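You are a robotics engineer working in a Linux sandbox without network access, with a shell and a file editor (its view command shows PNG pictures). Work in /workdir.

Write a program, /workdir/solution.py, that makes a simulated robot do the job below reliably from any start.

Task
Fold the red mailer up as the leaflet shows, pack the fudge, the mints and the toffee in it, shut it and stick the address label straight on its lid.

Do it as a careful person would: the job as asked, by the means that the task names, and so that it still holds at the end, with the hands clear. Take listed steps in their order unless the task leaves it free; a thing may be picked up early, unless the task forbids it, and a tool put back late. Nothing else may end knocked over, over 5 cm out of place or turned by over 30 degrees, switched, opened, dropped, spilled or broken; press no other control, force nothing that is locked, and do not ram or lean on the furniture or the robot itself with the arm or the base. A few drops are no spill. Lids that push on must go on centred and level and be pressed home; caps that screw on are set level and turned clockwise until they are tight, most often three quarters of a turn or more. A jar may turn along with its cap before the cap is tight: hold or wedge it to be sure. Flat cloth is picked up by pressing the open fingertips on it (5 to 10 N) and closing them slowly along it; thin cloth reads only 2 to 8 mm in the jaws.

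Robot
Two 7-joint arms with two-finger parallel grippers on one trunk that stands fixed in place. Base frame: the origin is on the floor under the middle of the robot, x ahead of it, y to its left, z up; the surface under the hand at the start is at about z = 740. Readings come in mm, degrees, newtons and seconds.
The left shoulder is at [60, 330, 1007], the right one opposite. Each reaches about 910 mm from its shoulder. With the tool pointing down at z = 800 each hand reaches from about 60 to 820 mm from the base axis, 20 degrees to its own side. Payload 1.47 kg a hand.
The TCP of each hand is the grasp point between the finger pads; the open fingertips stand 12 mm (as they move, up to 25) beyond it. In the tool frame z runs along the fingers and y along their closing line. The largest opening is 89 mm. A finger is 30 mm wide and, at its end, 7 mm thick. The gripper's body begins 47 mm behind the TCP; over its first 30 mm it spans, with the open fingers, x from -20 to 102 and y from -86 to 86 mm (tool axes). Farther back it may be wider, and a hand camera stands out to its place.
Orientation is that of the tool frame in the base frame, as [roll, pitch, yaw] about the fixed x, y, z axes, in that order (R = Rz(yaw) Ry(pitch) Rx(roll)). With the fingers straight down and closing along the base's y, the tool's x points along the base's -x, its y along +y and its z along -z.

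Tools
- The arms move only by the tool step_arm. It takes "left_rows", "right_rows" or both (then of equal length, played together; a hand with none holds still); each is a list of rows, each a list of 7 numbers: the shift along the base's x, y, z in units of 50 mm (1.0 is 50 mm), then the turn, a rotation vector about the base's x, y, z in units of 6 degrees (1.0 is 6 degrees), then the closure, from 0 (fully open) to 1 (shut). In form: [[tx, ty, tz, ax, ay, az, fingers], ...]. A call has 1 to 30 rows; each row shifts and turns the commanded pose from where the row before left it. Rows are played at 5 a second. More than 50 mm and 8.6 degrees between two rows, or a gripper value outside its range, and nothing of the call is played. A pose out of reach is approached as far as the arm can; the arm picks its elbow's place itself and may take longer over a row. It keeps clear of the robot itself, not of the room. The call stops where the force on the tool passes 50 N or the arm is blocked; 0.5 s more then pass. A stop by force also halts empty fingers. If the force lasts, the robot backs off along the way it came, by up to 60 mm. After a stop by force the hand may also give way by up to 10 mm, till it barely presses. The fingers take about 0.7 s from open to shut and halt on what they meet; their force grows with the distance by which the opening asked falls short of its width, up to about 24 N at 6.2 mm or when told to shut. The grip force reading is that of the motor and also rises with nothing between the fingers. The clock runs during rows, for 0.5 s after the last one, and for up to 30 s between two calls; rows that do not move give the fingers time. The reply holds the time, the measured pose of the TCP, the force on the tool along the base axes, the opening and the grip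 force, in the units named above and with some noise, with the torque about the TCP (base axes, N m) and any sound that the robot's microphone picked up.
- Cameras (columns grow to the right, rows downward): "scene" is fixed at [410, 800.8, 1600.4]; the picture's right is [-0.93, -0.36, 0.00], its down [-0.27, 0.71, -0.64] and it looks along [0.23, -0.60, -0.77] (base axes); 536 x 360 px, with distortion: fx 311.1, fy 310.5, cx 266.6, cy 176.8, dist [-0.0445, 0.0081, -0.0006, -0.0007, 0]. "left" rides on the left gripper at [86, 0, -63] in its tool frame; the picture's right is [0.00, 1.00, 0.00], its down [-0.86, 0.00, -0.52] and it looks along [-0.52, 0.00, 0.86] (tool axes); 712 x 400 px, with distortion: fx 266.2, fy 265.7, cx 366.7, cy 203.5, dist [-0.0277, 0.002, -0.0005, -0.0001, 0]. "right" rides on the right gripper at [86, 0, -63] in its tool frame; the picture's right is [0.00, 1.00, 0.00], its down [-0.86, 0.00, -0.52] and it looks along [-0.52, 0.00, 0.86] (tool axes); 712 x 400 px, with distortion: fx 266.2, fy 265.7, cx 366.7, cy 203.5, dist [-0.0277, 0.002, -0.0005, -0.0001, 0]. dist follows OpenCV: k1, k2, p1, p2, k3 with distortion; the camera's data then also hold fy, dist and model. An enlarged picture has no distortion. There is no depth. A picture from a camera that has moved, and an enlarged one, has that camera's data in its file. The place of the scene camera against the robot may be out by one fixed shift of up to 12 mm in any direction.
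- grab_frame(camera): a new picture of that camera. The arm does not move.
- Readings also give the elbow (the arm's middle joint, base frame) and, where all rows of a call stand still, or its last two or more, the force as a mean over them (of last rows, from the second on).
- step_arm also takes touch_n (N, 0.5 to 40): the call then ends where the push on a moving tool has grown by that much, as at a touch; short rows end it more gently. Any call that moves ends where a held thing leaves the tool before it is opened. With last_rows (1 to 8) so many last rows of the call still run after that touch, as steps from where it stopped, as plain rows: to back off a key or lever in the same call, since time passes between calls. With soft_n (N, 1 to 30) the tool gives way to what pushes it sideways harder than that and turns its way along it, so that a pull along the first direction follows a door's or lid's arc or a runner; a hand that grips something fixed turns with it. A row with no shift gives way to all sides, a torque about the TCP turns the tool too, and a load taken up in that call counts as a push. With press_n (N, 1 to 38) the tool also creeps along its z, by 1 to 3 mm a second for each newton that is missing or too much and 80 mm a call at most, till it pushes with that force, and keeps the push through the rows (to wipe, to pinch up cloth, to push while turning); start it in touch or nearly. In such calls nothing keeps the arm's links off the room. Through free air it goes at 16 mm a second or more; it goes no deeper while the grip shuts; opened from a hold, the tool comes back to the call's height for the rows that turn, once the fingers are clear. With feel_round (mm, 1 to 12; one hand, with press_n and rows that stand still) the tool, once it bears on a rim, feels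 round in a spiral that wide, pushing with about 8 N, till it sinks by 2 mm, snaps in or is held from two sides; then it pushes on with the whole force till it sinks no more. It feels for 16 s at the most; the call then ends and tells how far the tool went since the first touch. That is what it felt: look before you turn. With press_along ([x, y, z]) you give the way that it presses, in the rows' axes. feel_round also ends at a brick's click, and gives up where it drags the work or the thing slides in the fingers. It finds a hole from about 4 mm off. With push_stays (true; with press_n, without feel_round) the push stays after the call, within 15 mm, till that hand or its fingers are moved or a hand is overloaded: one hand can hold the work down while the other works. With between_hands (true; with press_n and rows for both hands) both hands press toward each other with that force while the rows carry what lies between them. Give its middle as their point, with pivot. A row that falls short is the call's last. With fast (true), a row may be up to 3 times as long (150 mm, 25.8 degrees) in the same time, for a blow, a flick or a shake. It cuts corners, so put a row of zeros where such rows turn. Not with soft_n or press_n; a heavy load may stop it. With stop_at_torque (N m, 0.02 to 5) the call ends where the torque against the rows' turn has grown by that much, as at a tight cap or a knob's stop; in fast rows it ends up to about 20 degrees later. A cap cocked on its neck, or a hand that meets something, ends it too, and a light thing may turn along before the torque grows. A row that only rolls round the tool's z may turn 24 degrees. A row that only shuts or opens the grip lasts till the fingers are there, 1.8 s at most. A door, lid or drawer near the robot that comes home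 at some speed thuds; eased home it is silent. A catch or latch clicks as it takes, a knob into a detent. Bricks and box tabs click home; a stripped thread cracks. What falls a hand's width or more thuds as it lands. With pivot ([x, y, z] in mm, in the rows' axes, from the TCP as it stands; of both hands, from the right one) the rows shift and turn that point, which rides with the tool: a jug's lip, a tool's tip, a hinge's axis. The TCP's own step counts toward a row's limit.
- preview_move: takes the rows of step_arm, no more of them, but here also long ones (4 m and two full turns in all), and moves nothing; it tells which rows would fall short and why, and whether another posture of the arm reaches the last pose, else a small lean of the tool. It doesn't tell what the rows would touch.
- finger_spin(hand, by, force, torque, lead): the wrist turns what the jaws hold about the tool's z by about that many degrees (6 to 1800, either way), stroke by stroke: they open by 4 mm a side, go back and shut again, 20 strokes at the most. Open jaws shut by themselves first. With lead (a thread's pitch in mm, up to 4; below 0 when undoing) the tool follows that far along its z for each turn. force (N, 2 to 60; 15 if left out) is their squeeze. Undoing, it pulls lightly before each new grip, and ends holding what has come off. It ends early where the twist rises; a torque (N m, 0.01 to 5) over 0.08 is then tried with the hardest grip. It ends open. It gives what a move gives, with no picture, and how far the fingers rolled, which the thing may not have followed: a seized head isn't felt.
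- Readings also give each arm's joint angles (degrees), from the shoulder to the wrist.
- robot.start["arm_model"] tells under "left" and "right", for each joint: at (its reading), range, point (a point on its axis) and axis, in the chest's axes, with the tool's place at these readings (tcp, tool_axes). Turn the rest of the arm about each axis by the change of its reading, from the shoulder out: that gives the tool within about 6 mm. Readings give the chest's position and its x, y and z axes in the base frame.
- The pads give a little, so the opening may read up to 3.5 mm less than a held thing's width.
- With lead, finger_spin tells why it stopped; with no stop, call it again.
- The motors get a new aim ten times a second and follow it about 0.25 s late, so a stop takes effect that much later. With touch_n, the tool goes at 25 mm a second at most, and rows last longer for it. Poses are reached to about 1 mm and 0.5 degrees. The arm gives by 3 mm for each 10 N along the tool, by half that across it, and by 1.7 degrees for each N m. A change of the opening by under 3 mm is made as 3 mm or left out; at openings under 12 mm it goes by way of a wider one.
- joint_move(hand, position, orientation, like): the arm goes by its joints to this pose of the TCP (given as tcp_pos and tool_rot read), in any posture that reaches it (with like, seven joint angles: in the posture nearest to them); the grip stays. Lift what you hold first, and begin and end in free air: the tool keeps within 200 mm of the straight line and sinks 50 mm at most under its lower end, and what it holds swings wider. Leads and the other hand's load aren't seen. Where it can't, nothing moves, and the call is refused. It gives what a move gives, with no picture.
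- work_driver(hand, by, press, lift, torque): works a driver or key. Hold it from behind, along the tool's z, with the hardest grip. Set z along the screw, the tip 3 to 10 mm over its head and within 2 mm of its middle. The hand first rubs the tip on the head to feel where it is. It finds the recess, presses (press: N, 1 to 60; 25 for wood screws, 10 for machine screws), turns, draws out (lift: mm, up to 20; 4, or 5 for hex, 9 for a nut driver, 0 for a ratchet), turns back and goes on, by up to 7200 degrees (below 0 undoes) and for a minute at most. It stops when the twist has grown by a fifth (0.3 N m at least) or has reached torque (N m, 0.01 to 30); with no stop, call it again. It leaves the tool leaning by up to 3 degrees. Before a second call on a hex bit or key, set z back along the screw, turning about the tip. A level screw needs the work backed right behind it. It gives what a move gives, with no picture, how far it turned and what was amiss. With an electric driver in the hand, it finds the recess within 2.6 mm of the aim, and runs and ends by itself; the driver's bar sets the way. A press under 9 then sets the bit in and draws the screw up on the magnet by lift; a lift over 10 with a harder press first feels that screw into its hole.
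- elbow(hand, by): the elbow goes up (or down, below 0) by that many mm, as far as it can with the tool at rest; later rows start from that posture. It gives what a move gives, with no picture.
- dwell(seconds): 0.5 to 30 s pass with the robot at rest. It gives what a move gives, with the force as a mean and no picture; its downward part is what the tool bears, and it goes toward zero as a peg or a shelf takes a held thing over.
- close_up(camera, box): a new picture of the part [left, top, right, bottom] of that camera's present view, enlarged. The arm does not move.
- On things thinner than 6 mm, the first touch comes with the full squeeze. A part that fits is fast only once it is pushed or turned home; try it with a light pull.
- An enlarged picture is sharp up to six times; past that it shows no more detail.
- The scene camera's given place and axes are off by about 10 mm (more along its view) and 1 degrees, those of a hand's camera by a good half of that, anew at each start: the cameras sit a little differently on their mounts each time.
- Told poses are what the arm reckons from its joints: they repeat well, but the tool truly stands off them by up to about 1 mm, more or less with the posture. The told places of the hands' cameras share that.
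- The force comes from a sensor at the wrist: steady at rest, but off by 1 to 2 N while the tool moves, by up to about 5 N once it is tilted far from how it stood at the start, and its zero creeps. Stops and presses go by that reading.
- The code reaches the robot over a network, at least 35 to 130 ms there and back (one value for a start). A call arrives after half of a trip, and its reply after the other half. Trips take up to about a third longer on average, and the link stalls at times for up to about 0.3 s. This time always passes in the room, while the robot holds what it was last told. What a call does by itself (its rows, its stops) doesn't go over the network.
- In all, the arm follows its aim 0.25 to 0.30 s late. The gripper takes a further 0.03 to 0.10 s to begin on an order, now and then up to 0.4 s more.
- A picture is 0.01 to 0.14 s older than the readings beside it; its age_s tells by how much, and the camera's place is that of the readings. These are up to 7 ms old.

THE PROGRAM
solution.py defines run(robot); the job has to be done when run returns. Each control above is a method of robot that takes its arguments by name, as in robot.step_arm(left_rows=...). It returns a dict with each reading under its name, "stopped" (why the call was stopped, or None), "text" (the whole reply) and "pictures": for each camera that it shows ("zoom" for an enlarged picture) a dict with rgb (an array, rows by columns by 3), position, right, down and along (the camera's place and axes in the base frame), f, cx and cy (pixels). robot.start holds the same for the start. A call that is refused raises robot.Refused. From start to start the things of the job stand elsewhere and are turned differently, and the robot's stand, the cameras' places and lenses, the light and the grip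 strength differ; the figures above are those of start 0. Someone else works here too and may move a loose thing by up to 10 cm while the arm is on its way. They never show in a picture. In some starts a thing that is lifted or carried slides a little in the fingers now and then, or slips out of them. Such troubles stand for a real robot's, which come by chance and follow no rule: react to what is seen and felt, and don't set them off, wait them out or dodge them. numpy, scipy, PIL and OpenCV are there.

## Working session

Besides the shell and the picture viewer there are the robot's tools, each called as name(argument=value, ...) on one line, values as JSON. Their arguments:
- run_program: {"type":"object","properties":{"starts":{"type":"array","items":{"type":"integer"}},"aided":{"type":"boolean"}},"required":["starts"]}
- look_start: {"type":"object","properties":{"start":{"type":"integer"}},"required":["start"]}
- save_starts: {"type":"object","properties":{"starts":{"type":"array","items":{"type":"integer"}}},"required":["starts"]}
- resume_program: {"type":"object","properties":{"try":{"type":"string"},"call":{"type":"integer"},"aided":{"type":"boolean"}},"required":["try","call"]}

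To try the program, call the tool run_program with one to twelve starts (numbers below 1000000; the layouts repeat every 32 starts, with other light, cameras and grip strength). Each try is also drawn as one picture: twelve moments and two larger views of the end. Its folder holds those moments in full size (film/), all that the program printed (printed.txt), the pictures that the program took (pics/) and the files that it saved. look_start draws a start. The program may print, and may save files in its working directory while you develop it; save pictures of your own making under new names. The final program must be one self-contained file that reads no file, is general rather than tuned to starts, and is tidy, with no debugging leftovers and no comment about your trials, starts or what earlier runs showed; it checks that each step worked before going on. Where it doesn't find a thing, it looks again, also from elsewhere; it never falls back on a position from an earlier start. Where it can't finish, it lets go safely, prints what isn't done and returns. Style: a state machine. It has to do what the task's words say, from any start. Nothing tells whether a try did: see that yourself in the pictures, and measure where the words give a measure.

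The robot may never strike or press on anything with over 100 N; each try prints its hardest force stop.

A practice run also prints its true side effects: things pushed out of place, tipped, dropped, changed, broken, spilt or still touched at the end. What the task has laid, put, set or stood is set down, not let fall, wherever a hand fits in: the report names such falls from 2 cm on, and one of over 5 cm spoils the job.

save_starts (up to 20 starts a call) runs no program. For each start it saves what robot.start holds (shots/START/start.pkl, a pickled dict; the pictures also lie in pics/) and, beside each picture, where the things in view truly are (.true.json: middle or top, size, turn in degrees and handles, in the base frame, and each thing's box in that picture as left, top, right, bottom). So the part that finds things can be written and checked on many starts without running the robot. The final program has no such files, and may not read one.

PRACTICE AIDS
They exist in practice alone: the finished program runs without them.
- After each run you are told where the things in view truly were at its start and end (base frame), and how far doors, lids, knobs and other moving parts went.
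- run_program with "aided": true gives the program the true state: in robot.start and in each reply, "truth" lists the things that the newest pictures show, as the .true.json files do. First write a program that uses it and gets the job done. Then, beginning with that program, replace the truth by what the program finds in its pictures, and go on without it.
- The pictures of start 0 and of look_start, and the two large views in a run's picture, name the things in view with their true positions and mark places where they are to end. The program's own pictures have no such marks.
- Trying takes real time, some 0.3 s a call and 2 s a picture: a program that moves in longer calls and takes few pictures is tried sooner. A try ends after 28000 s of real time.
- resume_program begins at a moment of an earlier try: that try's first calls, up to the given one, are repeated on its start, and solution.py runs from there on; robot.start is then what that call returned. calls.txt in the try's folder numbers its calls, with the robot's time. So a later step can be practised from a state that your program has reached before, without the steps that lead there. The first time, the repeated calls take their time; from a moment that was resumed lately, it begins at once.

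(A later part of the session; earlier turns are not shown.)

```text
truly, at the end (base frame, mm): address label middle [407.0, -20.0, 799.0], turned -89.0 degrees; red mailer right wall top middle [412.0, -101.0, 799.0], turned to 90.6 degrees (shut 90.0, open 0.0); red mailer left wall top middle [409.0, 100.0, 800.0], turned to 89.9 degrees (shut 90.0, open 0.0); red mailer right outer wall middle [412.0, -104.0, 771.0], turned to 89.5 degrees (shut 90.0, open 0.0); red mailer left outer wall middle [409.0, 103.0, 771.0], turned to 89.5 degrees (shut 90.0, open 0.0); red mailer right lid wing middle [412.0, -93.0, 776.0], turned to 90.0 degrees (shut 90.0, open 0.0); red mailer left lid wing middle [409.0, 91.0, 776.0], turned to 90.2 degrees (shut 90.0, open 0.0); red mailer right inner wall middle [412.0, -97.0, 771.0], turned to 88.7 degrees (shut 90.0, open 0.0); red mailer left inner wall middle [409.0, 96.0, 771.0], turned to 89.4 degrees (shut 90.0, open 0.0); label stand middle [593.0, -371.0, 775.0], turned -121.0 degrees; red mailer lid middle [411.0, 0.0, 797.0], turned to 91.5 degrees (shut 90.0, open 0.0); red mailer front wall middle [351.0, -1.0, 770.0], turned to 89.3 degrees (shut 90.0, open 0.0); red mailer back wall middle [469.0, 0.0, 771.0], turned to 90.8 degrees (shut 90.0, open 0.0)
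truly, parts that move: red mailer tuck flap turns from 90 (shut) to 0 (open) degrees: -0 at the start, -0.4 to 98.9 on the way, 88 at the end; red mailer left lid wing turns from 90 (shut) to 0 (open) degrees: 0 at the start, 0 to 172 on the way, 90.2 at the end; red mailer lid turns from 90 (shut) to 0 (open) degrees: -0 at the start, -0.3 to 91.5 on the way, 91.5 at the end; red mailer left back ear turns from 90 (shut) to 0 (open) degrees: 0 at the start, -42.1 to 167.6 on the way, 89.5 at the end; red mailer back wall turns from 90 (shut) to 0 (open) degrees: -0 at the start, -0.6 to 153.6 on the way, 90.8 at the end; red mailer right lid wing turns from 90 (shut) to 0 (open) degrees: 0 at the start, 0 to 172 on the way, 90 at the end; red mailer left inner wall turns from 90 (shut) to 0 (open) degrees: 0 at the start, 0 to 101 on the way, 89.4 at the end; red mailer left wall top turns from 90 (shut) to 0 (open) degrees: 0 at the start, -0.6 to 90.1 on the way, 89.9 at the end
0 0s survey
9 10s clear_table
19 32s clear_table
19 32s place_blank
     met[89, 98, 95, 93, 92, 97, 97, 98, 97] (403,0,-88) err(0,0,0)
102 177s lift_lid
     met[88] (400,2,-86) err(1,-0,-0) back=43/43 lid=1/9
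116 218s crease_back
     met[93] (395,1,-88) err(-0,-0,0) back=87/87 lid=0/1 Lbe=-22/-21 Rbe=-22/-21
131 256s crease_front
     met[91] (391,2,-90) err(-0,-0,1) front=84/85 Lfe=-37/-36 Rfe=-37/-36
152 311s fold_ears
     met[84, 88] (412,1,-90) err(-0,0,0) Rfe=89/90 Rbe=89/88
180 382s fold_ears
     met[90] (413,1,-90) err(1,-1,0) Lfe=90/91 Lbe=89/87
203 443s fold_side
     met[85] (414,1,-90) err(0,-0,0) Louter=90/90 Ltop=86/90 Linner=94/89
236 517s fold_side
     met[91] (416,0,-89) err(-0,-1,1) Router=90/90 Rtop=86/91 Rinner=94/89
264 582s pack
     met[93] (416,1,-90) err(0,-0,0)
283 620s pack
     met[92] (416,1,-90) err(-0,-0,0)
305 663s pack
pack: the fingers have landed on the mints
311 676s recover
     met[92] (416,1,-90) err(-0,-0,0)
317 687s pack
     met[92] (416,0,-90) err(0,-1,0)
338 727s fold_wing
     met[89] (416,0,-89) err(-1,-1,-0) Rwing=73/90
354 768s fold_wing
     met[89] (418,-0,-89) err(0,-0,0) Lwing=96/90
370 809s shut_lid
     met[97] (412,-1,-89) err(-0,-1,0) front=90/89 lid=89/91 flap=74/88
390 862s stick_label
     met[79] (412,-1,-89) err(2,0,-0)
419 923s check_label
     met[96] (410,-1,-89) err(0,0,0)
The mailer is packed, shut and labelled.
end 423 929.8

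start 40: the program ran to its end; ended at 809 s after 363 calls; force stops 0; side effects: none; picture: runs/064_start40/film.png
truly, at the start (base frame, mm): red mailer middle [574.0, -49.0, 741.0], turned -90.0 degrees; fudge middle [543.0, 264.0, 749.0], turned -101.0 degrees; red mailer inside top [578.0, -49.0, 743.0], turned -90.0 degrees; mints middle [727.0, 363.0, 749.0], turned -54.0 degrees; toffee middle [529.0, -382.0, 749.0], turned -35.0 degrees; address label middle [757.0, -364.0, 810.0], turned -117.0 degrees; red mailer right front ear middle [488.0, -176.0, 741.0], turned to -0.0 degrees (shut 90.0, open 0.0); red mailer left front ear middle [486.0, 76.0, 741.0], turned to -0.0 degrees (shut 90.0, open 0.0); red mailer left inner wall middle [572.0, 147.0, 741.0], turned to 0.0 degrees (shut 90.0, open 0.0); red mailer left wall top middle [573.0, 115.0, 741.0], turned to 0.0 degrees (shut 90.0, open 0.0); red mailer front wall middle [486.0, -50.0, 741.0], turned to 0.0 degrees (shut 90.0, open 0.0); red mailer right outer wall middle [574.0, -182.0, 741.0], turned to -0.0 degrees (shut 90.0, open 0.0); red mailer left outer wall middle [573.0, 83.0, 741.0], turned to -0.0 degrees (shut 90.0, open 0.0); red mailer right wall top middle [575.0, -214.0, 741.0], turned to 0.0 degrees (shut 90.0, open 0.0); red mailer right inner wall middle [575.0, -246.0, 741.0], turned to 0.0 degrees (shut 90.0, open 0.0); red mailer right back ear middle [661.0, -175.0, 741.0], turned to 0.0 degrees (shut 90.0, open 0.0)
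truly, at the end (base frame, mm): address label middle [506.0, -24.0, 799.0], turned -95.0 degrees; red mailer right wall top middle [500.0, -105.0, 800.0], turned to 89.4 degrees (shut 90.0, open 0.0); red mailer left wall top middle [516.0, 95.0, 800.0], turned to 85.9 degrees (shut 90.0, open 0.0); red mailer right outer wall middle [499.0, -108.0, 771.0], turned to 89.5 degrees (shut 90.0, open 0.0); red mailer right lid wing middle [501.0, -96.0, 776.0], turned to 90.0 degrees (shut 90.0, open 0.0); red mailer right inner wall middle [500.0, -101.0, 771.0], turned to 89.9 degrees (shut 90.0, open 0.0); red mailer left outer wall middle [516.0, 99.0, 771.0], turned to 89.5 degrees (shut 90.0, open 0.0); red mailer left lid wing middle [515.0, 87.0, 776.0], turned to 89.8 degrees (shut 90.0, open 0.0); red mailer left inner wall middle [515.0, 91.0, 771.0], turned to 93.4 degrees (shut 90.0, open 0.0); red mailer lid middle [508.0, -5.0, 797.0], turned to 91.5 degrees (shut 90.0, open 0.0); red mailer front wall middle [448.0, 0.0, 770.0], turned to 89.4 degrees (shut 90.0, open 0.0); red mailer tuck flap middle [452.0, 0.0, 769.0], turned to 88.0 degrees (shut 90.0, open 0.0); red mailer back wall middle [566.0, -9.0, 771.0], turned to 90.8 degrees (shut 90.0, open 0.0)
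truly, parts that move: red mailer right front ear turns from 90 (shut) to 0 (open) degrees: -0 at the start, -74.4 to 172 on the way, 89.5 at the end; red mailer left front ear turns from 90 (shut) to 0 (open) degrees: -0 at the start, -74.4 to 172 on the way, 89.5 at the end; red mailer left inner wall turns from 90 (shut) to 0 (open) degrees: 0 at the start, 0 to 112 on the way, 93.4 at the end; red mailer left wall top turns from 90 (shut) to 0 (open) degrees: 0 at the start, -0.5 to 87.2 on the way, 85.9 at the end; red mailer front wall turns from 90 (shut) to 0 (open) degrees: 0 at the start, -4.3 to 160.2 on the way, 89.4 at the end; red mailer right outer wall turns from 90 (shut) to 0 (open) degrees: -0 at the start, -0 to 90.5 on the way, 89.5 at the end; red mailer left outer wall turns from 90 (shut) to 0 (open) degrees: -0 at the start, -0.1 to 90.4 on the way, 89.5 at the end; red mailer right wall top turns from 90 (shut) to 0 (open) degrees: 0 at the start, 0 to 94.4 on the way, 89.4 at the end
0 0s survey
9 9s clear_table
19 29s clear_table
19 29s place_blank
     met[99, 100, 99, 99] (501,-0,-90) err(0,1,-1)
49 70s lift_lid
     met[90] (499,1,-88) err(1,1,-0) back=42/43 lid=1/9
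63 110s crease_back
     met[96] (491,1,-91) err(1,1,0) back=84/85 lid=1/1 Lbe=-16/-14 Rbe=-14/-14
78 148s crease_front
     met[94] (484,-2,-87) err(1,1,-0) front=84/84 Lfe=-35/-35 Rfe=-35/-35
97 200s fold_ears
     met[81, 94] (512,0,-91) err(0,1,-1) Rfe=89/90 Rbe=89/86
123 269s fold_ears
     met[93] (513,-1,-91) err(1,1,0) Lfe=90/90 Lbe=89/86
146 330s fold_side
     met[93] (514,-3,-92) err(1,0,-1) front=89/90 Louter=90/90 Ltop=86/87 Linner=94/92
183 412s fold_side
     met[88] (514,-3,-92) err(-0,1,-0) Router=90/90 Rtop=86/90 Rinner=94/90
218 487s pack
     met[92] (515,-4,-92) err(1,0,-0)
237 526s pack
     met[93] (515,-3,-92) err(1,1,-0)
261 570s pack
     met[90] (515,-3,-92) err(1,1,-0)
278 604s fold_wing
     met[90] (517,-4,-93) err(0,0,-1) back=90/90 Rwing=90/90
294 645s fold_wing
     met[89] (519,-3,-94) err(0,1,-1) Lwing=96/90
310 687s shut_lid
     met[97] (510,-2,-94) err(0,0,-0) lid=89/91 flap=77/88
330 741s stick_label
     met[97] (511,-2,-95) err(3,3,0)
359 802s check_label
     met[98] (508,-4,-95) err(-0,1,0)
The mailer is packed, shut and labelled.
end 363 809.1

start 43: the program ran to its end; ended at 858 s after 395 calls; force stops 0; side effects: none; picture: runs/064_start43/film.png
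truly, at the start (base frame, mm): red mailer middle [562.0, -24.0, 741.0], turned -91.0 degrees; fudge middle [510.0, 252.0, 749.0], turned -123.0 degrees; red mailer inside top [566.0, -24.0, 743.0], turned -91.0 degrees; mints middle [743.0, 232.0, 749.0], turned -164.0 degrees; toffee middle [436.0, -294.0, 749.0], turned 50.0 degrees; address label middle [550.0, -373.0, 810.0], turned -75.0 degrees; red mailer left front ear middle [476.0, 103.0, 741.0], turned to -0.0 degrees (shut 90.0, open 0.0); red mailer left wall top middle [563.0, 141.0, 741.0], turned to 0.0 degrees (shut 90.0, open 0.0); red mailer left inner wall middle [564.0, 173.0, 741.0], turned to 0.0 degrees (shut 90.0, open 0.0); red mailer left outer wall middle [563.0, 109.0, 741.0], turned to -0.0 degrees (shut 90.0, open 0.0); red mailer right front ear middle [474.0, -149.0, 741.0], turned to -0.0 degrees (shut 90.0, open 0.0); red mailer front wall middle [474.0, -23.0, 741.0], turned to 0.0 degrees (shut 90.0, open 0.0); red mailer right inner wall middle [560.0, -220.0, 741.0], turned to 0.0 degrees (shut 90.0, open 0.0); red mailer right wall top middle [560.0, -188.0, 741.0], turned to 0.0 degrees (shut 90.0, open 0.0); red mailer right outer wall middle [561.0, -156.0, 741.0], turned to -0.0 degrees (shut 90.0, open 0.0); label stand middle [559.0, -370.0, 775.0], turned -75.0 degrees
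truly, at the end (base frame, mm): address label middle [465.0, 48.0, 799.0], turned -90.0 degrees; red mailer left wall top middle [471.0, 169.0, 800.0], turned to 87.8 degrees (shut 90.0, open 0.0); red mailer left lid wing middle [471.0, 161.0, 776.0], turned to 90.3 degrees (shut 90.0, open 0.0); red mailer left outer wall middle [471.0, 173.0, 771.0], turned to 89.5 degrees (shut 90.0, open 0.0); red mailer left inner wall middle [471.0, 166.0, 771.0], turned to 91.5 degrees (shut 90.0, open 0.0); red mailer lid middle [472.0, 69.0, 797.0], turned to 91.5 degrees (shut 90.0, open 0.0); label stand middle [559.0, -370.0, 775.0], turned -75.0 degrees; red mailer front wall middle [412.0, 69.0, 770.0], turned to 89.3 degrees (shut 90.0, open 0.0); red mailer tuck flap middle [415.0, 69.0, 769.0], turned to 88.0 degrees (shut 90.0, open 0.0); red mailer right wall top middle [472.0, -31.0, 799.0], turned to 90.6 degrees (shut 90.0, open 0.0); red mailer back wall middle [530.0, 69.0, 771.0], turned to 90.8 degrees (shut 90.0, open 0.0); red mailer right outer wall middle [472.0, -34.0, 771.0], turned to 89.5 degrees (shut 90.0, open 0.0); red mailer right lid wing middle [472.0, -23.0, 776.0], turned to 90.1 degrees (shut 90.0, open 0.0); red mailer right inner wall middle [472.0, -27.0, 771.0], turned to 88.7 degrees (shut 90.0, open 0.0)
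truly, parts that move: red mailer left front ear turns from 90 (shut) to 0 (open) degrees: -0 at the start, -76 to 172 on the way, 89.5 at the end; red mailer left wall top turns from 90 (shut) to 0 (open) degrees: 0 at the start, -0.6 to 88.8 on the way, 87.8 at the end; red mailer left inner wall turns from 90 (shut) to 0 (open) degrees: 0 at the start, 0 to 106.8 on the way, 91.5 at the end; red mailer left outer wall turns from 90 (shut) to 0 (open) degrees: -0 at the start, -0.3 to 90.5 on the way, 89.5 at the end; red mailer right front ear turns from 90 (shut) to 0 (open) degrees: -0 at the start, -76 to 172 on the way, 89.5 at the end; red mailer front wall turns from 90 (shut) to 0 (open) degrees: 0 at the start, -4.6 to 160.6 on the way, 89.3 at the end; red mailer right inner wall turns from 90 (shut) to 0 (open) degrees: 0 at the start, 0 to 100.1 on the way, 88.7 at the end; red mailer right wall top turns from 90 (shut) to 0 (open) degrees: 0 at the start, 0 to 95.3 on the way, 90.6 at the end
0 0s survey
9 10s clear_table
19 30s clear_table
29 46s clear_table
29 46s place_blank
     met[99, 99, 99, 99] (451,-0,-91) err(0,1,0)
59 86s lift_lid
     met[91] (446,-1,-93) err(0,1,0) back=43/43 lid=1/9
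73 127s crease_back
     met[98] (438,-1,-96) err(0,1,0) back=86/86 lid=1/1 Lbe=-17/-16 Rbe=-16/-16
88 164s crease_front
     met[96] (431,-2,-93) err(0,0,0) front=85/85 Lfe=-36/-36 Rfe=-36/-36
107 215s fold_ears
     met[86, 96] (473,69,-91) err(-0,1,0) Rfe=90/91 Rbe=90/86
133 284s fold_ears
     met[95] (473,69,-90) err(-0,0,-0) Lfe=90/90 Lbe=90/88
156 345s fold_side
     met[94] (472,70,-90) err(0,1,-0) Louter=90/90 Ltop=86/88 Linner=94/91
187 414s fold_side
     met[95] (474,70,-90) err(1,1,-0) Router=90/90 Rtop=86/91 Rinner=94/89
215 479s pack
     met[97] (474,69,-90) err(-0,0,-0)
234 518s pack
244 531s pack
254 543s pack
     met[96] (474,70,-90) err(-0,0,-0)
276 585s pack
pack: the mints slipped out
285 603s recover
     met[97] (474,70,-90) err(-0,0,-0)
291 615s pack
     met[97] (474,70,-90) err(-0,0,-0)
310 655s fold_wing
     met[96] (475,70,-90) err(-0,0,-0) Rwing=91/90
326 697s fold_wing
     met[93] (478,71,-90) err(0,1,-0) Lwing=90/90
342 738s shut_lid
     met[97] (472,69,-90) err(0,0,0) front=90/89 back=91/91 lid=89/91 flap=88/88
360 785s stick_label
     met[99] (472,69,-90) err(1,-0,-0)
391 851s check_label
     met[97] (471,70,-90) err(0,1,0)
The mailer is packed, shut and labelled.
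end 395 857.9

start 48: the program ran to its end; ended at 1188 s after 537 calls; force stops 1, the hardest at 53 N; side effects: none; picture: runs/064_start48/film.png
truly, at the start (base frame, mm): red mailer middle [419.0, -148.0, 741.0], turned -72.0 degrees; fudge middle [394.0, 202.0, 749.0], turned -99.0 degrees; red mailer inside top [423.0, -147.0, 743.0], turned -72.0 degrees; mints middle [502.0, 236.0, 749.0], turned 74.0 degrees; toffee middle [326.0, -427.0, 749.0], turned 114.0 degrees; address label middle [422.0, -437.0, 810.0], turned -85.0 degrees; red mailer left back ear middle [463.0, -2.0, 741.0], turned to 0.0 degrees (shut 90.0, open 0.0); red mailer left lid wing middle [552.0, 13.0, 741.0], turned to 0.0 degrees (shut 90.0, open 0.0); red mailer left outer wall middle [379.0, -22.0, 741.0], turned to -0.0 degrees (shut 90.0, open 0.0); red mailer left wall top middle [369.0, 9.0, 741.0], turned to 0.0 degrees (shut 90.0, open 0.0); red mailer left inner wall middle [359.0, 39.0, 741.0], turned to 0.0 degrees (shut 90.0, open 0.0); red mailer right front ear middle [375.0, -295.0, 741.0], turned to -0.0 degrees (shut 90.0, open 0.0); red mailer back wall middle [503.0, -122.0, 741.0], turned to -0.0 degrees (shut 90.0, open 0.0); red mailer right outer wall middle [459.0, -275.0, 741.0], turned to -0.0 degrees (shut 90.0, open 0.0); red mailer right wall top middle [469.0, -306.0, 741.0], turned to 0.0 degrees (shut 90.0, open 0.0); red mailer front wall middle [335.0, -175.0, 741.0], turned to 0.0 degrees (shut 90.0, open 0.0)
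truly, at the end (base frame, mm): red mailer middle [455.0, 19.0, 741.0], turned -92.0 degrees; fudge middle [457.0, 54.0, 752.0], turned 178.0 degrees; red mailer inside top [459.0, 19.0, 743.0], turned -92.0 degrees; mints middle [558.0, 332.0, 749.0], turned 74.0 degrees; toffee middle [340.0, -111.0, 749.0], turned 114.0 degrees; address label middle [422.0, -437.0, 810.0], turned -85.0 degrees; red mailer left lid wing middle [521.0, 129.0, 858.0], turned to -1.1 degrees (shut 90.0, open 0.0); red mailer right lid wing middle [510.0, -97.0, 858.0], turned to 0.2 degrees (shut 90.0, open 0.0); red mailer tuck flap middle [516.0, 16.0, 940.0], turned to 0.2 degrees (shut 90.0, open 0.0); red mailer left wall top middle [460.0, 119.0, 800.0], turned to 84.4 degrees (shut 90.0, open 0.0); red mailer right wall top middle [451.0, -81.0, 800.0], turned to 89.5 degrees (shut 90.0, open 0.0); red mailer left front ear middle [427.0, 120.0, 769.0], turned to 89.5 degrees (shut 90.0, open 0.0); red mailer left outer wall middle [460.0, 122.0, 771.0], turned to 89.5 degrees (shut 90.0, open 0.0); label stand middle [431.0, -436.0, 775.0], turned -85.0 degrees; red mailer left inner wall middle [460.0, 115.0, 772.0], turned to 94.9 degrees (shut 90.0, open 0.0); red mailer left back ear middle [493.0, 117.0, 769.0], turned to 89.5 degrees (shut 90.0, open 0.0)
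truly, parts that move: red mailer left back ear turns from 90 (shut) to 0 (open) degrees: 0 at the start, -28.2 to 167.1 on the way, 89.5 at the end; red mailer left lid wing turns from 90 (shut) to 0 (open) degrees: 0 at the start, -3.7 to 0.8 on the way, -1.1 at the end; red mailer left outer wall turns from 90 (shut) to 0 (open) degrees: -0 at the start, -0.1 to 90.5 on the way, 89.5 at the end; red mailer left wall top turns from 90 (shut) to 0 (open) degrees: 0 at the start, -0.5 to 85.9 on the way, 84.4 at the end; red mailer left inner wall turns from 90 (shut) to 0 (open) degrees: 0 at the start, 0 to 122.9 on the way, 94.9 at the end; red mailer right front ear turns from 90 (shut) to 0 (open) degrees: -0 at the start, -76.5 to 172 on the way, 89.5 at the end; red mailer back wall turns from 90 (shut) to 0 (open) degrees: -0 at the start, -1 to 149.7 on the way, 89.4 at the end; red mailer right outer wall turns from 90 (shut) to 0 (open) degrees: -0 at the start, -0 to 90.4 on the way, 89.5 at the end
0 0s survey
9 10s clear_table
19 33s clear_table
29 50s clear_table
29 50s place_blank
     met[92, 98, 97, 96, 94] (350,-2,-90) err(1,-1,0)
70 112s lift_lid
     met[82] (347,-2,-89) err(1,-1,0) back=42/44
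84 155s crease_back
     met[92] (341,-2,-90) err(0,-0,-0) back=83/83 Lbe=-12/-11 Rbe=-12/-11
102 204s crease_front
     met[84] (338,-4,-87) err(1,-1,-0) front=86/86 Lfe=-38/-36 Rfe=-35/-36
121 255s fold_ears
     met[81, 84] (434,20,-90) err(0,-0,-0) Rfe=89/91 Rbe=89/87
147 328s fold_ears
     met[77] (435,20,-90) err(0,-1,-0) Lfe=90/91 Lbe=89/87
170 391s fold_side
     met[78] (437,21,-90) err(1,0,-0) Louter=48/52 Ltop=35/40 Linner=73/72
247 559s fold_side
fold_side: an arm was stopped: stopped in row 13 (left hand): the force on the tool passed its limit at 53 N (the readings are from after the stop); the commanded pose is now the measured one
260 598s recover
     met[78] (439,19,-91) err(1,-2,0) Ltop=31/17 Linner=57/72
269 614s fold_side
     met[70] (448,17,-93) err(1,-1,0) Ltop=27/32 Linner=68/73
345 776s fold_side
     met[82] (451,18,-93) err(1,-1,-0) Louter=90/90 Ltop=86/84 Linner=94/95
410 918s fold_side
     met[80] (454,17,-93) err(-0,-1,0) back=89/89 Router=90/90 Rtop=86/90 Rinner=94/89
445 1000s pack
     met[86] (455,17,-93) err(1,-1,0)
464 1041s pack
474 1058s pack
pack: the fingers have landed on the toffee
480 1072s recover
     met[87] (455,17,-93) err(1,-1,0)
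486 1083s pack
pack: the fingers have landed on the toffee
494 1098s recover
     met[88] (456,17,-93) err(1,-1,0)
500 1110s pack
pack: the fingers have landed on the toffee
506 1124s recover
     met[86] (456,17,-93) err(1,-1,0)
512 1135s pack
pack: the fingers have landed on the toffee
518 1149s recover
     met[85] (456,17,-93) err(1,-2,-1)
524 1160s pack
pack: the fingers have landed on the toffee
530 1174s recover
     met[84] (456,18,-93) err(1,-1,-1)
Not done: pack the sweets, fold the wings, shut the lid, stick on the label
end 537 1188.0

start 51: the program ran to its end; ended at 703 s after 329 calls; force stops 0; side effects: none; picture: runs/064_start51/film.png
truly, at the start (base frame, mm): red mailer middle [528.0, -42.0, 741.0], turned -59.0 degrees; fudge middle [504.0, 286.0, 749.0], turned -42.0 degrees; red mailer inside top [531.0, -40.0, 743.0], turned -59.0 degrees; mints middle [627.0, 278.0, 749.0], turned -154.0 degrees; toffee middle [470.0, -464.0, 749.0], turned 143.0 degrees; address label middle [630.0, -412.0, 810.0], turned -76.0 degrees; red mailer left wall top middle [443.0, 99.0, 741.0], turned to 0.0 degrees (shut 90.0, open 0.0); red mailer left inner wall middle [426.0, 126.0, 741.0], turned to 0.0 degrees (shut 90.0, open 0.0); red mailer left outer wall middle [459.0, 71.0, 741.0], turned to -0.0 degrees (shut 90.0, open 0.0); red mailer right front ear middle [518.0, -195.0, 741.0], turned to -0.0 degrees (shut 90.0, open 0.0); label stand middle [639.0, -410.0, 775.0], turned -76.0 degrees; red mailer left back ear middle [537.0, 111.0, 741.0], turned to 0.0 degrees (shut 90.0, open 0.0); red mailer left front ear middle [388.0, 21.0, 741.0], turned to -0.0 degrees (shut 90.0, open 0.0); red mailer right inner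 wall middle [629.0, -211.0, 741.0], turned to 0.0 degrees (shut 90.0, open 0.0); red mailer right wall top middle [613.0, -183.0, 741.0], turned to 0.0 degrees (shut 90.0, open 0.0); red mailer right outer wall middle [596.0, -156.0, 741.0], turned to -0.0 degrees (shut 90.0, open 0.0)
truly, at the end (base frame, mm): red mailer middle [465.0, 2.0, 741.0], turned -91.0 degrees; fudge middle [469.0, 63.0, 752.0], turned 178.0 degrees; red mailer inside top [469.0, 2.0, 743.0], turned -91.0 degrees; mints middle [464.0, 2.0, 752.0], turned 179.0 degrees; toffee middle [465.0, -59.0, 752.0], turned 179.0 degrees; address label middle [630.0, -412.0, 810.0], turned -76.0 degrees; red mailer right lid wing middle [522.0, -113.0, 858.0], turned to 0.6 degrees (shut 90.0, open 0.0); red mailer left lid wing middle [527.0, 114.0, 858.0], turned to 0.1 degrees (shut 90.0, open 0.0); red mailer left wall top middle [467.0, 102.0, 800.0], turned to 88.3 degrees (shut 90.0, open 0.0); red mailer right wall top middle [463.0, -98.0, 799.0], turned to 90.8 degrees (shut 90.0, open 0.0); red mailer tuck flap middle [525.0, 0.0, 940.0], turned to 0.1 degrees (shut 90.0, open 0.0); red mailer left front ear middle [435.0, 103.0, 769.0], turned to 89.5 degrees (shut 90.0, open 0.0); red mailer right front ear middle [430.0, -98.0, 769.0], turned to 89.5 degrees (shut 90.0, open 0.0); red mailer left outer wall middle [468.0, 105.0, 771.0], turned to 89.5 degrees (shut 90.0, open 0.0); red mailer right outer wall middle [463.0, -102.0, 771.0], turned to 89.5 degrees (shut 90.0, open 0.0); red mailer left inner wall middle [467.0, 98.0, 771.0], turned to 91.0 degrees (shut 90.0, open 0.0)
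truly, parts that move: red mailer left wall top turns from 90 (shut) to 0 (open) degrees: 0 at the start, -0.5 to 88.4 on the way, 88.3 at the end; red mailer left inner wall turns from 90 (shut) to 0 (open) degrees: 0 at the start, 0 to 103.2 on the way, 91 at the end; red mailer left outer wall turns from 90 (shut) to 0 (open) degrees: -0 at the start, -0.1 to 90.4 on the way, 89.5 at the end; red mailer right front ear turns from 90 (shut) to 0 (open) degrees: -0 at the start, -75.3 to 172 on the way, 89.5 at the end; red mailer left back ear turns from 90 (shut) to 0 (open) degrees: 0 at the start, -47.8 to 167.5 on the way, 89.5 at the end; red mailer left front ear turns from 90 (shut) to 0 (open) degrees: -0 at the start, -75.3 to 172 on the way, 89.5 at the end; red mailer right inner wall turns from 90 (shut) to 0 (open) degrees: 0 at the start, 0 to 100.1 on the way, 88.5 at the end; red mailer right wall top turns from 90 (shut) to 0 (open) degrees: 0 at the start, 0 to 95 on the way, 90.8 at the end
0 0s survey
9 10s clear_table
19 30s clear_table
19 30s place_blank
     met[89, 93, 92, 93, 92] (454,1,-89) err(-0,0,-0)
58 85s lift_lid
     met[87] (450,3,-88) err(0,1,0) back=42/44
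74 130s crease_back
     met[92] (442,1,-90) err(0,0,-0) back=89/89 Lbe=-26/-25 Rbe=-25/-25
90 171s crease_front
     met[89] (437,2,-87) err(-0,2,-0) front=84/85 Lfe=-36/-36 Rfe=-35/-36
111 224s fold_ears
     met[85, 90] (464,0,-90) err(-0,1,-0) Rfe=89/90 Rbe=89/88
137 291s fold_ears
     met[90] (465,-0,-91) err(-0,2,-1) Lfe=90/90 Lbe=90/87
160 352s fold_side
     met[89] (465,-1,-91) err(1,1,0) front=89/90 Louter=90/90 Ltop=86/88 Linner=94/91
188 416s fold_side
     met[90] (464,-3,-91) err(-1,-1,-0) Router=90/90 Rtop=86/91 Rinner=94/88
216 481s pack
pack: the fudge isn't in the mailer
228 506s recover
     met[95] (465,2,-91) err(-0,-0,-0)
234 517s pack
     met[93] (465,2,-91) err(-0,1,-0)
251 553s pack
     met[92] (465,2,-91) err(0,0,-0)
275 600s pack
pack: the fingers haven't got the mints
284 617s recover
     met[92] (465,2,-91) err(0,0,-0)
290 628s pack
pack: the mints slipped out
301 649s recover
     met[94] (465,2,-91) err(0,0,-0)
307 660s pack
     met[92] (465,2,-91) err(0,0,-0)
Not done: pack the sweets, fold the wings, shut the lid, stick on the label
end 329 703.0

start 52: the program ran to its end; ended at 827 s after 376 calls; force stops 0; side effects: none; picture: runs/064_start52/film.png
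truly, at the start (base frame, mm): red mailer middle [592.0, -49.0, 741.0], turned -114.0 degrees; fudge middle [477.0, 154.0, 749.0], turned 92.0 degrees; red mailer inside top [596.0, -50.0, 743.0], turned -114.0 degrees; mints middle [619.0, 256.0, 749.0], turned -172.0 degrees; toffee middle [567.0, -518.0, 749.0], turned 153.0 degrees; address label middle [779.0, -431.0, 810.0], turned -106.0 degrees; red mailer left front ear middle [565.0, 102.0, 741.0], turned to -0.0 degrees (shut 90.0, open 0.0); red mailer front wall middle [512.0, -13.0, 741.0], turned to 0.0 degrees (shut 90.0, open 0.0); red mailer left outer wall middle [647.0, 72.0, 741.0], turned to -0.0 degrees (shut 90.0, open 0.0); red mailer right inner wall middle [512.0, -228.0, 741.0], turned to 0.0 degrees (shut 90.0, open 0.0); red mailer left wall top middle [660.0, 102.0, 741.0], turned to 0.0 degrees (shut 90.0, open 0.0); red mailer right front ear middle [462.0, -128.0, 741.0], turned to -0.0 degrees (shut 90.0, open 0.0); red mailer right wall top middle [525.0, -199.0, 741.0], turned to 0.0 degrees (shut 90.0, open 0.0); red mailer left inner wall middle [673.0, 131.0, 741.0], turned to 0.0 degrees (shut 90.0, open 0.0); red mailer right outer wall middle [538.0, -169.0, 741.0], turned to -0.0 degrees (shut 90.0, open 0.0); red mailer left back ear middle [723.0, 31.0, 741.0], turned to 0.0 degrees (shut 90.0, open 0.0)
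truly, at the end (base frame, mm): address label middle [502.0, -20.0, 799.0], turned -93.0 degrees; red mailer right wall top middle [494.0, -100.0, 800.0], turned to 89.6 degrees (shut 90.0, open 0.0); red mailer left wall top middle [503.0, 101.0, 800.0], turned to 85.3 degrees (shut 90.0, open 0.0); red mailer right outer wall middle [494.0, -103.0, 771.0], turned to 89.5 degrees (shut 90.0, open 0.0); red mailer right lid wing middle [495.0, -91.0, 776.0], turned to 89.8 degrees (shut 90.0, open 0.0); red mailer left outer wall middle [504.0, 104.0, 771.0], turned to 89.5 degrees (shut 90.0, open 0.0); red mailer right inner wall middle [494.0, -96.0, 771.0], turned to 89.7 degrees (shut 90.0, open 0.0); red mailer left lid wing middle [503.0, 92.0, 776.0], turned to 90.0 degrees (shut 90.0, open 0.0); red mailer left inner wall middle [503.0, 97.0, 772.0], turned to 93.9 degrees (shut 90.0, open 0.0); red mailer lid middle [499.0, 0.0, 797.0], turned to 91.5 degrees (shut 90.0, open 0.0); red mailer front wall middle [439.0, 3.0, 770.0], turned to 89.3 degrees (shut 90.0, open 0.0); red mailer tuck flap middle [443.0, 3.0, 769.0], turned to 88.0 degrees (shut 90.0, open 0.0); red mailer back wall middle [557.0, -2.0, 771.0], turned to 90.8 degrees (shut 90.0, open 0.0)
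truly, parts that move: red mailer left front ear turns from 90 (shut) to 0 (open) degrees: -0 at the start, -73.3 to 172 on the way, 89.5 at the end; red mailer front wall turns from 90 (shut) to 0 (open) degrees: 0 at the start, -4.1 to 159.9 on the way, 89.3 at the end; red mailer left outer wall turns from 90 (shut) to 0 (open) degrees: -0 at the start, -0.1 to 90.5 on the way, 89.5 at the end; red mailer right inner wall turns from 90 (shut) to 0 (open) degrees: 0 at the start, 0 to 109.9 on the way, 89.7 at the end; red mailer left wall top turns from 90 (shut) to 0 (open) degrees: 0 at the start, -0.6 to 86.9 on the way, 85.3 at the end; red mailer right front ear turns from 90 (shut) to 0 (open) degrees: -0 at the start, -73.3 to 172 on the way, 89.5 at the end; red mailer right wall top turns from 90 (shut) to 0 (open) degrees: 0 at the start, 0 to 93.6 on the way, 89.6 at the end; red mailer left inner wall turns from 90 (shut) to 0 (open) degrees: 0 at the start, 0 to 111.4 on the way, 93.9 at the end
0 0s survey
9 10s clear_table
19 29s clear_table
29 46s clear_table
29 46s place_blank
     met[98, 99, 98, 98, 98] (500,0,-91) err(-0,0,-1)
68 100s lift_lid
     met[84] (495,1,-89) err(0,0,-1) back=42/43 lid=1/9
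82 141s crease_back
     met[92] (489,1,-91) err(-0,0,-0) back=85/85 lid=1/1 Lbe=-18/-16 Rbe=-16/-16
97 178s crease_front
     met[93] (482,-1,-88) err(-1,0,-1) front=84/84 Lfe=-35/-34 Rfe=-34/-34
116 230s fold_ears
     met[83, 93] (510,0,-90) err(-0,0,-0) Rfe=89/91 Rbe=89/85
142 294s fold_ears
     met[88] (510,0,-91) err(-0,0,-0) Lfe=90/90 Lbe=90/87
165 355s fold_side
     met[90] (510,-0,-92) err(1,-0,-1) front=89/90 Louter=90/90 Ltop=86/86 Linner=94/94
196 425s fold_side
     met[90] (514,0,-91) err(-1,0,-1) Router=90/90 Rtop=86/90 Rinner=94/90
231 500s pack
     met[85] (515,0,-91) err(-0,0,-1)
248 537s pack
     met[93] (515,1,-91) err(-0,1,-1)
272 583s pack
     met[92] (515,1,-91) err(-0,1,-1)
291 621s fold_wing
     met[90] (515,1,-91) err(-0,-0,-0) Rwing=89/90
307 664s fold_wing
     met[86] (515,1,-92) err(0,0,-0) Lwing=89/90
323 707s shut_lid
     met[97] (503,1,-93) err(0,0,-1) back=90/91 lid=89/91 flap=74/88
343 758s stick_label
     met[97] (504,1,-93) err(5,1,0)
372 820s check_label
     met[82] (499,0,-93) err(-0,0,-0)
The mailer is packed, shut and labelled.
end 376 826.9
```

```bash
cd /workdir && sed -n '170,262p' runs/064_start48/log.txt | sed 's/fold_side:[0-9]* //; s/step_ //' | cut -c1-190 | awk 'NR<=32 || NR>=68'
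```

```text
170 391s grab_ check:1339 watch:1148 look:1136 view:1132 right
171 394s hold_in_place:1476 grip:1246 start:1211 bring:327 |r [ 80. -64. 110.] F[0. 0. 1.] g36.1
172 399s hold_in_place:1476 grip:1247 |r [ 50. -60.  21.] F[0. 0. 1.] g36.1
173 401s hold_in_place:1476 grip:1249 |r [ 49. -58.  21.] F[1. 0. 3.] g2.8
174 403s square_back:1501 start:1211 bring:323 |l [-240.  -46.  320.] F[0. 0. 0.] g88.8
175 409s joint square_back:1501 start:1211 bring:324 repose:334 |l [-240.  -47.  320.] F[0. 0. 0.] g88.8
176 411s square_back:1501 start:1211 bring:327 |l [-190.  120.  135.] F[0. 1. 1.] g0.0
177 414s square_back:1502 |l [-85.  62. 115.] F[-0.  2.  1.] g0.0
178 416s square_back:1503 |l [-190.  120.  135.] F[0. 1. 0.] g0.0
179 419s roll_side:1534 start:1211 bring:323 |l [-240.  -47.  319.] F[0. 0. 0.] g0.0
180 420s joint roll_side:1534 start:1211 bring:324 repose:334 |l [-240.  -47.  320.] F[ 0.  1. -0.] g0.0
181 422s roll_side:1534 start:1211 bring:327 |l [-259.  -15.   60.] F[0. 0. 0.] g0.0
182 423s roll_side:1535 |l [-245.  -14.   10.] F[0. 1. 1.] g0.0 |r [ 53. -58.  27.] F[-0. -0.  3.] g2.8
183 425s roll_side:1536 |l [-203.  -15.   38.] F[-0.  1. -0.] g0.0 |r [ 49. -59.  20.] F[ 1. -1.  4.] g2.8
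184 429s roll_side:1537 |l [-144.  -11.  106.] F[-0.  0.  0.] g61.6
185 432s roll_side:1538 |l [-87. -11.  51.] F[-0.  0.  3.] g62.3
186 436s |l [-99.  -8.  13.] F[1. 1. 1.] g17.7 q[129 -52 -98 140 -80 55 -94] NOTE stopped in row 18 (left hand): the held thing left the tool; the commanded pose is now the measured one
187 438s |l [-99.  -7.  12.] F[ 0. -0.  3.] g16.1
188 445s latch:1545 |l [-101.   -7.   10.] F[-4. -0.  4.] g9.2
189 446s latch:1548 jaws:298 |l [-100.   -7.   10.] F[-2.  1.  1.] g13.6
190 448s latch:1549 |l [-99.  22.  34.] F[-0. -2. -1.] g13.6
191 450s latch:1550 jaws:298 |l [-100.   23.   34.] F[-2. -2. -0.] g10.8
192 452s latch:1551 press:302 |l [-100.   24.   26.] F[-5. -2. 13.] g10.3
193 454s latch:1552 |l [-98.  23.  25.] F[-5. -2. 15.] g15.6
194 457s latch:1545 |l [-102.  -10.    8.] F[-0.  0.  0.] g9.2
195 458s latch:1548 jaws:298 |l [-101.  -11.    8.] F[ 1. -0.  0.] g13.6
196 461s latch:1549 |l [-102.   19.   32.] F[ 2. -1. -1.] g13.6
197 462s latch:1550 jaws:298 |l [-102.   19.   32.] F[ 0. -0. -0.] g10.8
198 464s latch:1551 press:302 |l [-102.   19.   28.] F[-1. -1.  5.] g10.3 q[ 132 -39 -100 151 -118  54 -57] NOTE stopped in row 3 (left hand): the held thing left the tool; the commanded pos
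199 466s latch:1551 press:302 |l [-100.   21.   26.] F[-6. -4. 16.] g10.8
200 467s latch:1552 |l [-98.  21.  25.] F[-6. -4. 20.] g14.5
201 470s latch:1545 |l [-102.   -9.    9.] F[-2.  2.  2.] g9.2
237 542s latch:1552 |l [-100.   20.   25.] F[-4. -3. 23.] g14.7
238 544s |l [-102.   20.   32.] F[ 1. -0. -0.] g26.0
239 546s |l [-112.  -43.  129.] F[ 0.  1. -0.] g25.5
240 547s let_go_front:1485 jaws:298 |r [ 49. -58.  20.] F[1. 0. 1.] g29.9
241 549s let_go_front:1486 |r [ 79. -59. 111.] F[0. 1. 0.] g29.9
242 549s grab_ watch:1144 view:1132 left
243 551s watch:1148 look:1135 bring:323 |l [-242.  -50.  319.] F[0. 0. 0.] g25.5
244 557s joint watch:1148 look:1135 bring:324 repose:334 |l [-240.  -47.  320.] F[ 0.  0. -0.] g25.5
245 559s watch:1148 look:1135 bring:327 |l [-190.   -1.  211.] F[ 1.  1. -0.] g88.8 |r [189.   2. 211.] F[ 1. -0.  1.] g88.8
246 559s grab_ watch:1148 look:1136 view:1132 left
247 559s grab_ watch:1148 look:1136 view:1132 right
248 564s hold_in_place:1476 grip:1246 start:1211 bring:327 |r [ 80. -63. 109.] F[1. 0. 1.] g36.3
249 568s hold_in_place:1476 grip:1247 |r [ 50. -61.  21.] F[0. 0. 1.] g36.3
250 570s hold_in_place:1476 grip:1249 |r [ 50. -58.  21.] F[ 1. -0.  3.] g2.8
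251 572s square_back:1501 start:1211 bring:323 |l [-239.  -48.  320.] F[-0.  1.  0.] g88.8
252 578s joint square_back:1501 start:1211 bring:324 repose:334 |l [-238.  -49.  320.] F[0. 0. 0.] g88.8
253 580s square_back:1501 start:1211 bring:327 |l [-190.  120.  135.] F[0. 1. 0.] g0.0
254 584s square_back:1502 |l [-85.  64. 115.] F[-0.  2.  1.] g0.0
255 586s square_back:1503 |l [-190.  120.  135.] F[0. 0. 0.] g0.0
256 588s start:1211 bring:323 |l [-238.  -48.  319.] F[-0.  0.  0.] g0.0
257 589s joint start:1211 bring:324 repose:334 |l [-238.  -49.  320.] F[0. 0. 0.] g0.0
258 592s start:1211 bring:327 |l [-164.  -18.   84.] F[0. 0. 1.] g52.4
259 595s |l [-84. -11.  52.] F[-0. -0.  4.] g52.9
260 598s |l [-78.  -9.  53.] F[-4.  1.  7.] g46.0 q[126 -51 -92 139 -73 56 -98] NOTE stopped in row 13 (left hand): the force on the tool passed its limit at 53 N (the readings are from afte
261 600s recover:1343 retreat:1293 |l [-82. -17.  92.] F[0. 0. 0.] g34.0 q[ 121 -50 -83 140 -67  60 -101] NOTE stopped in row 3 (left hand): the held thing left the tool; the commanded pose 
262 601s recover:1343 retreat:1293 |l [-82. -20. 118.] F[0. 0. 0.] g34.0
```

View /workdir/runs/064_start48/film.png

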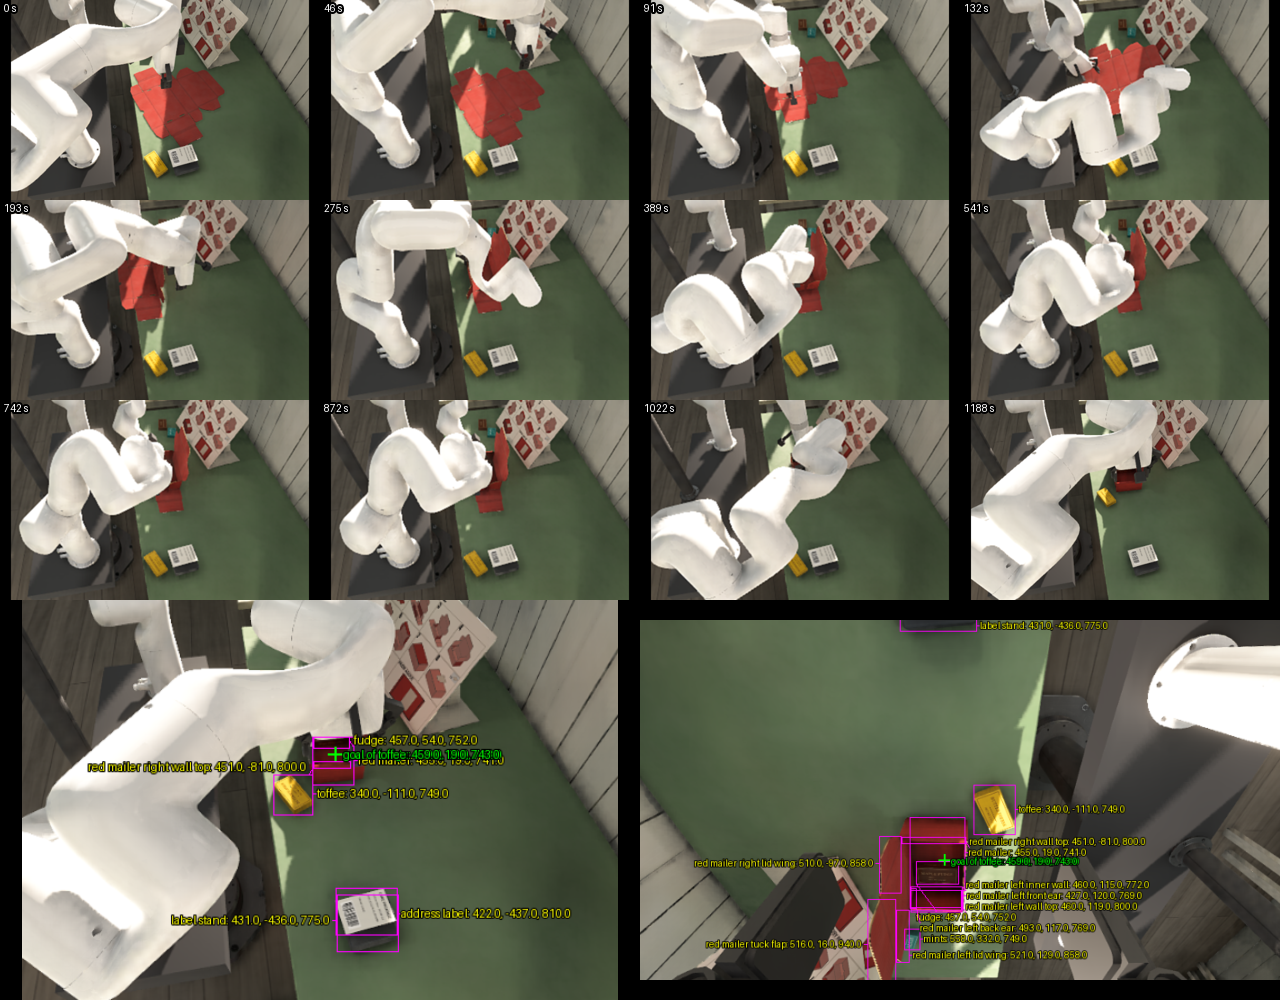

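```bash
cd /workdir && sed -n '465,481p' runs/064_start48/log.txt | sed 's/step_ //' | cut -c1-200; sed -n '276,346p' runs/064_start48/log.txt | sed 's/fold_side:[0-9]* //; s/step_ //' | cut -c1-130 | grep -v "jaws\|bring\|grab" | head -16;  sed -n '360,402p' runs/064_start48/log.txt | sed 's/fold_side:[0-9]* //; s/step_ //' | cut -c1-150 | grep -v "jaws\|bring\|grab"
```

```text
465 1045s pack:1641 slide_aside:1273 hover:1172 bring:327 |r [ 451. -108.  110.] F[-1.  1.  0.] g88.8
466 1045s grab_ pack:1641 slide_aside:1273 hover:1173 view:1132 right
467 1047s pack:1641 slide_aside:1278 |r [ 452. -108.   26.] F[-0.  1.  0.] g0.0
468 1048s pack:1641 slide_aside:1279 drag:1221 |r [ 451. -107.   20.] F[-1.  0.  1.] g0.0 q[ 53 -64 -84 159 -75 68 121]
469 1050s pack:1641 slide_aside:1279 drag:1223 |r [ 451. -107.   20.] F[-0. -0.  4.] g0.0
470 1055s pack:1641 slide_aside:1279 drag:1228 |r [ 202. -119.   19.] F[1. 0. 4.] g0.0
471 1056s pack:1641 slide_aside:1279 drag:1231 |r [ 202. -119.   19.] F[1. 0. 4.] g0.0
472 1057s pack:1641 slide_aside:1279 drag:1232 |r [ 201. -119.   78.] F[-1.  1.  0.] g0.0
473 1058s pack:1641 slide_aside:1280 |r [ 202. -119.  110.] F[-0.  1. -0.] g88.8
474 1058s grab_ pack:1641 slide_aside:1281 view:1132 right
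475 1061s pack:1643 hover:1172 bring:323 |r [280. -52. 320.] F[-0.  0.  0.] g88.8
476 1066s joint pack:1643 hover:1172 bring:324 repose:334 |r [280. -51. 320.] F[-0.  0.  0.] g88.8
477 1069s pack:1643 hover:1172 bring:327 |r [ 204. -119.  120.] F[-0.  0. -0.] g70.4
478 1069s grab_ pack:1643 hover:1173 view:1132 right
479 1070s pack:1647 pick:1584 |r [ 203. -120.   30.] F[-0. -0. -0.] g70.4
480 1072s pack:1647 pick:1585 |r [ 202. -120.   22.] F[1. 0. 2.] g70.8 q[ 45 -6 -12 160 -24 29 -60]
481 1073s recover:1343 retreat:1293 |r [ 193. -126.   90.] F[-0.  0. -0.] g70.4
276 638s square_back:1502 |l [-85.  63. 115.] F[-0.  2.  1.] g0.0
277 640s square_back:1503 |l [-191.  119.  135.] F[-0.  0.  0.] g0.0
281 650s |l [-84. -12.  50.] F[-0.  1. -0.] g52.9
282 655s |l [-100.   -7.   11.] F[3. 1. 2.] g14.0
283 657s latch:1545 |l [-101.   -7.   10.] F[-1. -0.  3.] g9.2
285 660s latch:1549 |l [-99.  13.  27.] F[ 0. -0. -1.] g12.4 q[ 129 -41 -99 147 -106  50 -70] NOTE stopped in row 6 (left hand): t
286 662s latch:1549 |l [-99.  20.  33.] F[ 2. -3. -2.] g12.0
289 667s latch:1551 press:302 |l [-98.  21.  27.] F[-3. -4. 14.] g9.9
290 668s latch:1552 |l [-98.  21.  25.] F[-1. -3. 15.] g14.7
291 672s latch:1545 |l [-102.  -10.    8.] F[2. 1. 1.] g9.7
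293 675s latch:1549 |l [-101.   20.   32.] F[ 3. -1. -1.] g13.6
295 678s latch:1551 press:302 |l [-100.   20.   27.] F[ 2. -3.  5.] g10.3 q[ 133 -38 -102 150 -120  53 -56] NOTE stopped in row 3 
296 680s latch:1551 press:302 |l [-99.  21.  25.] F[-4. -4. 16.] g10.3
297 682s latch:1552 |l [-98.  21.  25.] F[-3. -3. 18.] g15.6
298 685s latch:1545 |l [-102.  -10.    8.] F[2. 0. 2.] g9.7
300 688s latch:1549 |l [-101.   20.   32.] F[ 3. -1. -1.] g14.0
360 819s latch:1549 |l [-99.  21.  33.] F[ 1. -3. -0.] g11.5
362 823s latch:1551 press:302 |l [-99.  22.  27.] F[-3. -5. 13.] g9.7
363 825s latch:1552 |l [-98.  22.  25.] F[-2. -4. 15.] g15.2
364 828s latch:1545 |l [-102.  -10.    7.] F[1. 2. 2.] g9.2
366 831s latch:1549 |l [-102.   19.   31.] F[ 2. -1. -0.] g13.6
368 835s latch:1551 press:302 |l [-101.   19.   26.] F[-0. -3. 16.] g10.3
369 837s latch:1552 |l [-100.   19.   26.] F[-1. -3. 19.] g15.2
370 840s latch:1545 |l [-102.  -10.    8.] F[2. 1. 1.] g9.2
372 843s latch:1549 |l [-102.   20.   31.] F[ 1. -1. -1.] g13.6
374 847s latch:1551 press:302 |l [-100.   19.   25.] F[-0. -3. 16.] g10.8
375 849s latch:1552 |l [-100.   20.   26.] F[-1. -3. 19.] g14.7
376 852s latch:1545 |l [-102.  -10.    7.] F[1. 0. 1.] g9.2
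378 856s latch:1549 |l [-101.   20.   31.] F[ 2. -1. -0.] g13.6
380 860s latch:1551 press:302 |l [-101.   19.   26.] F[-1. -3. 16.] g10.3
381 861s latch:1552 |l [-100.   19.   26.] F[-1. -3. 19.] g14.7
382 864s latch:1545 |l [-102.   -9.    8.] F[1. 0. 0.] g9.7
384 868s latch:1549 |l [-101.   20.   32.] F[ 2. -1. -0.] g13.6
386 872s latch:1551 press:302 |l [-101.   19.   26.] F[-0. -3. 11.] g10.8
387 873s latch:1552 |l [-101.   19.   26.] F[ 0. -2. 12.] g14.7
388 876s latch:1545 |l [-102.   -8.    9.] F[-0.  1.  1.] g9.2
390 880s latch:1549 |l [-101.   21.   32.] F[ 2. -1. -1.] g13.6
392 884s latch:1551 press:302 |l [-100.   22.   26.] F[-3. -4. 19.] g10.3
393 885s latch:1552 |l [-99.  21.  25.] F[-3. -4. 23.] g15.2
394 888s latch:1545 |l [-102.  -11.    7.] F[1. 1. 2.] g9.2
396 892s latch:1549 |l [-102.   19.   31.] F[ 2. -1. -1.] g13.6
398 896s latch:1551 press:302 |l [-101.   19.   27.] F[-1. -4. 17.] g9.7
399 898s latch:1552 |l [-100.   18.   25.] F[-0. -4. 17.] g14.7 NOTE heard: click, click
400 900s latch:1554 press:302 |l [-100.   19.   24.] F[-1. -4. 21.] g14.7
401 901s |l [-102.   19.   31.] F[ 0. -0. -0.] g25.5
402 903s |l [-112.  -42.  127.] F[ 0. -0. -0.] g25.5
```

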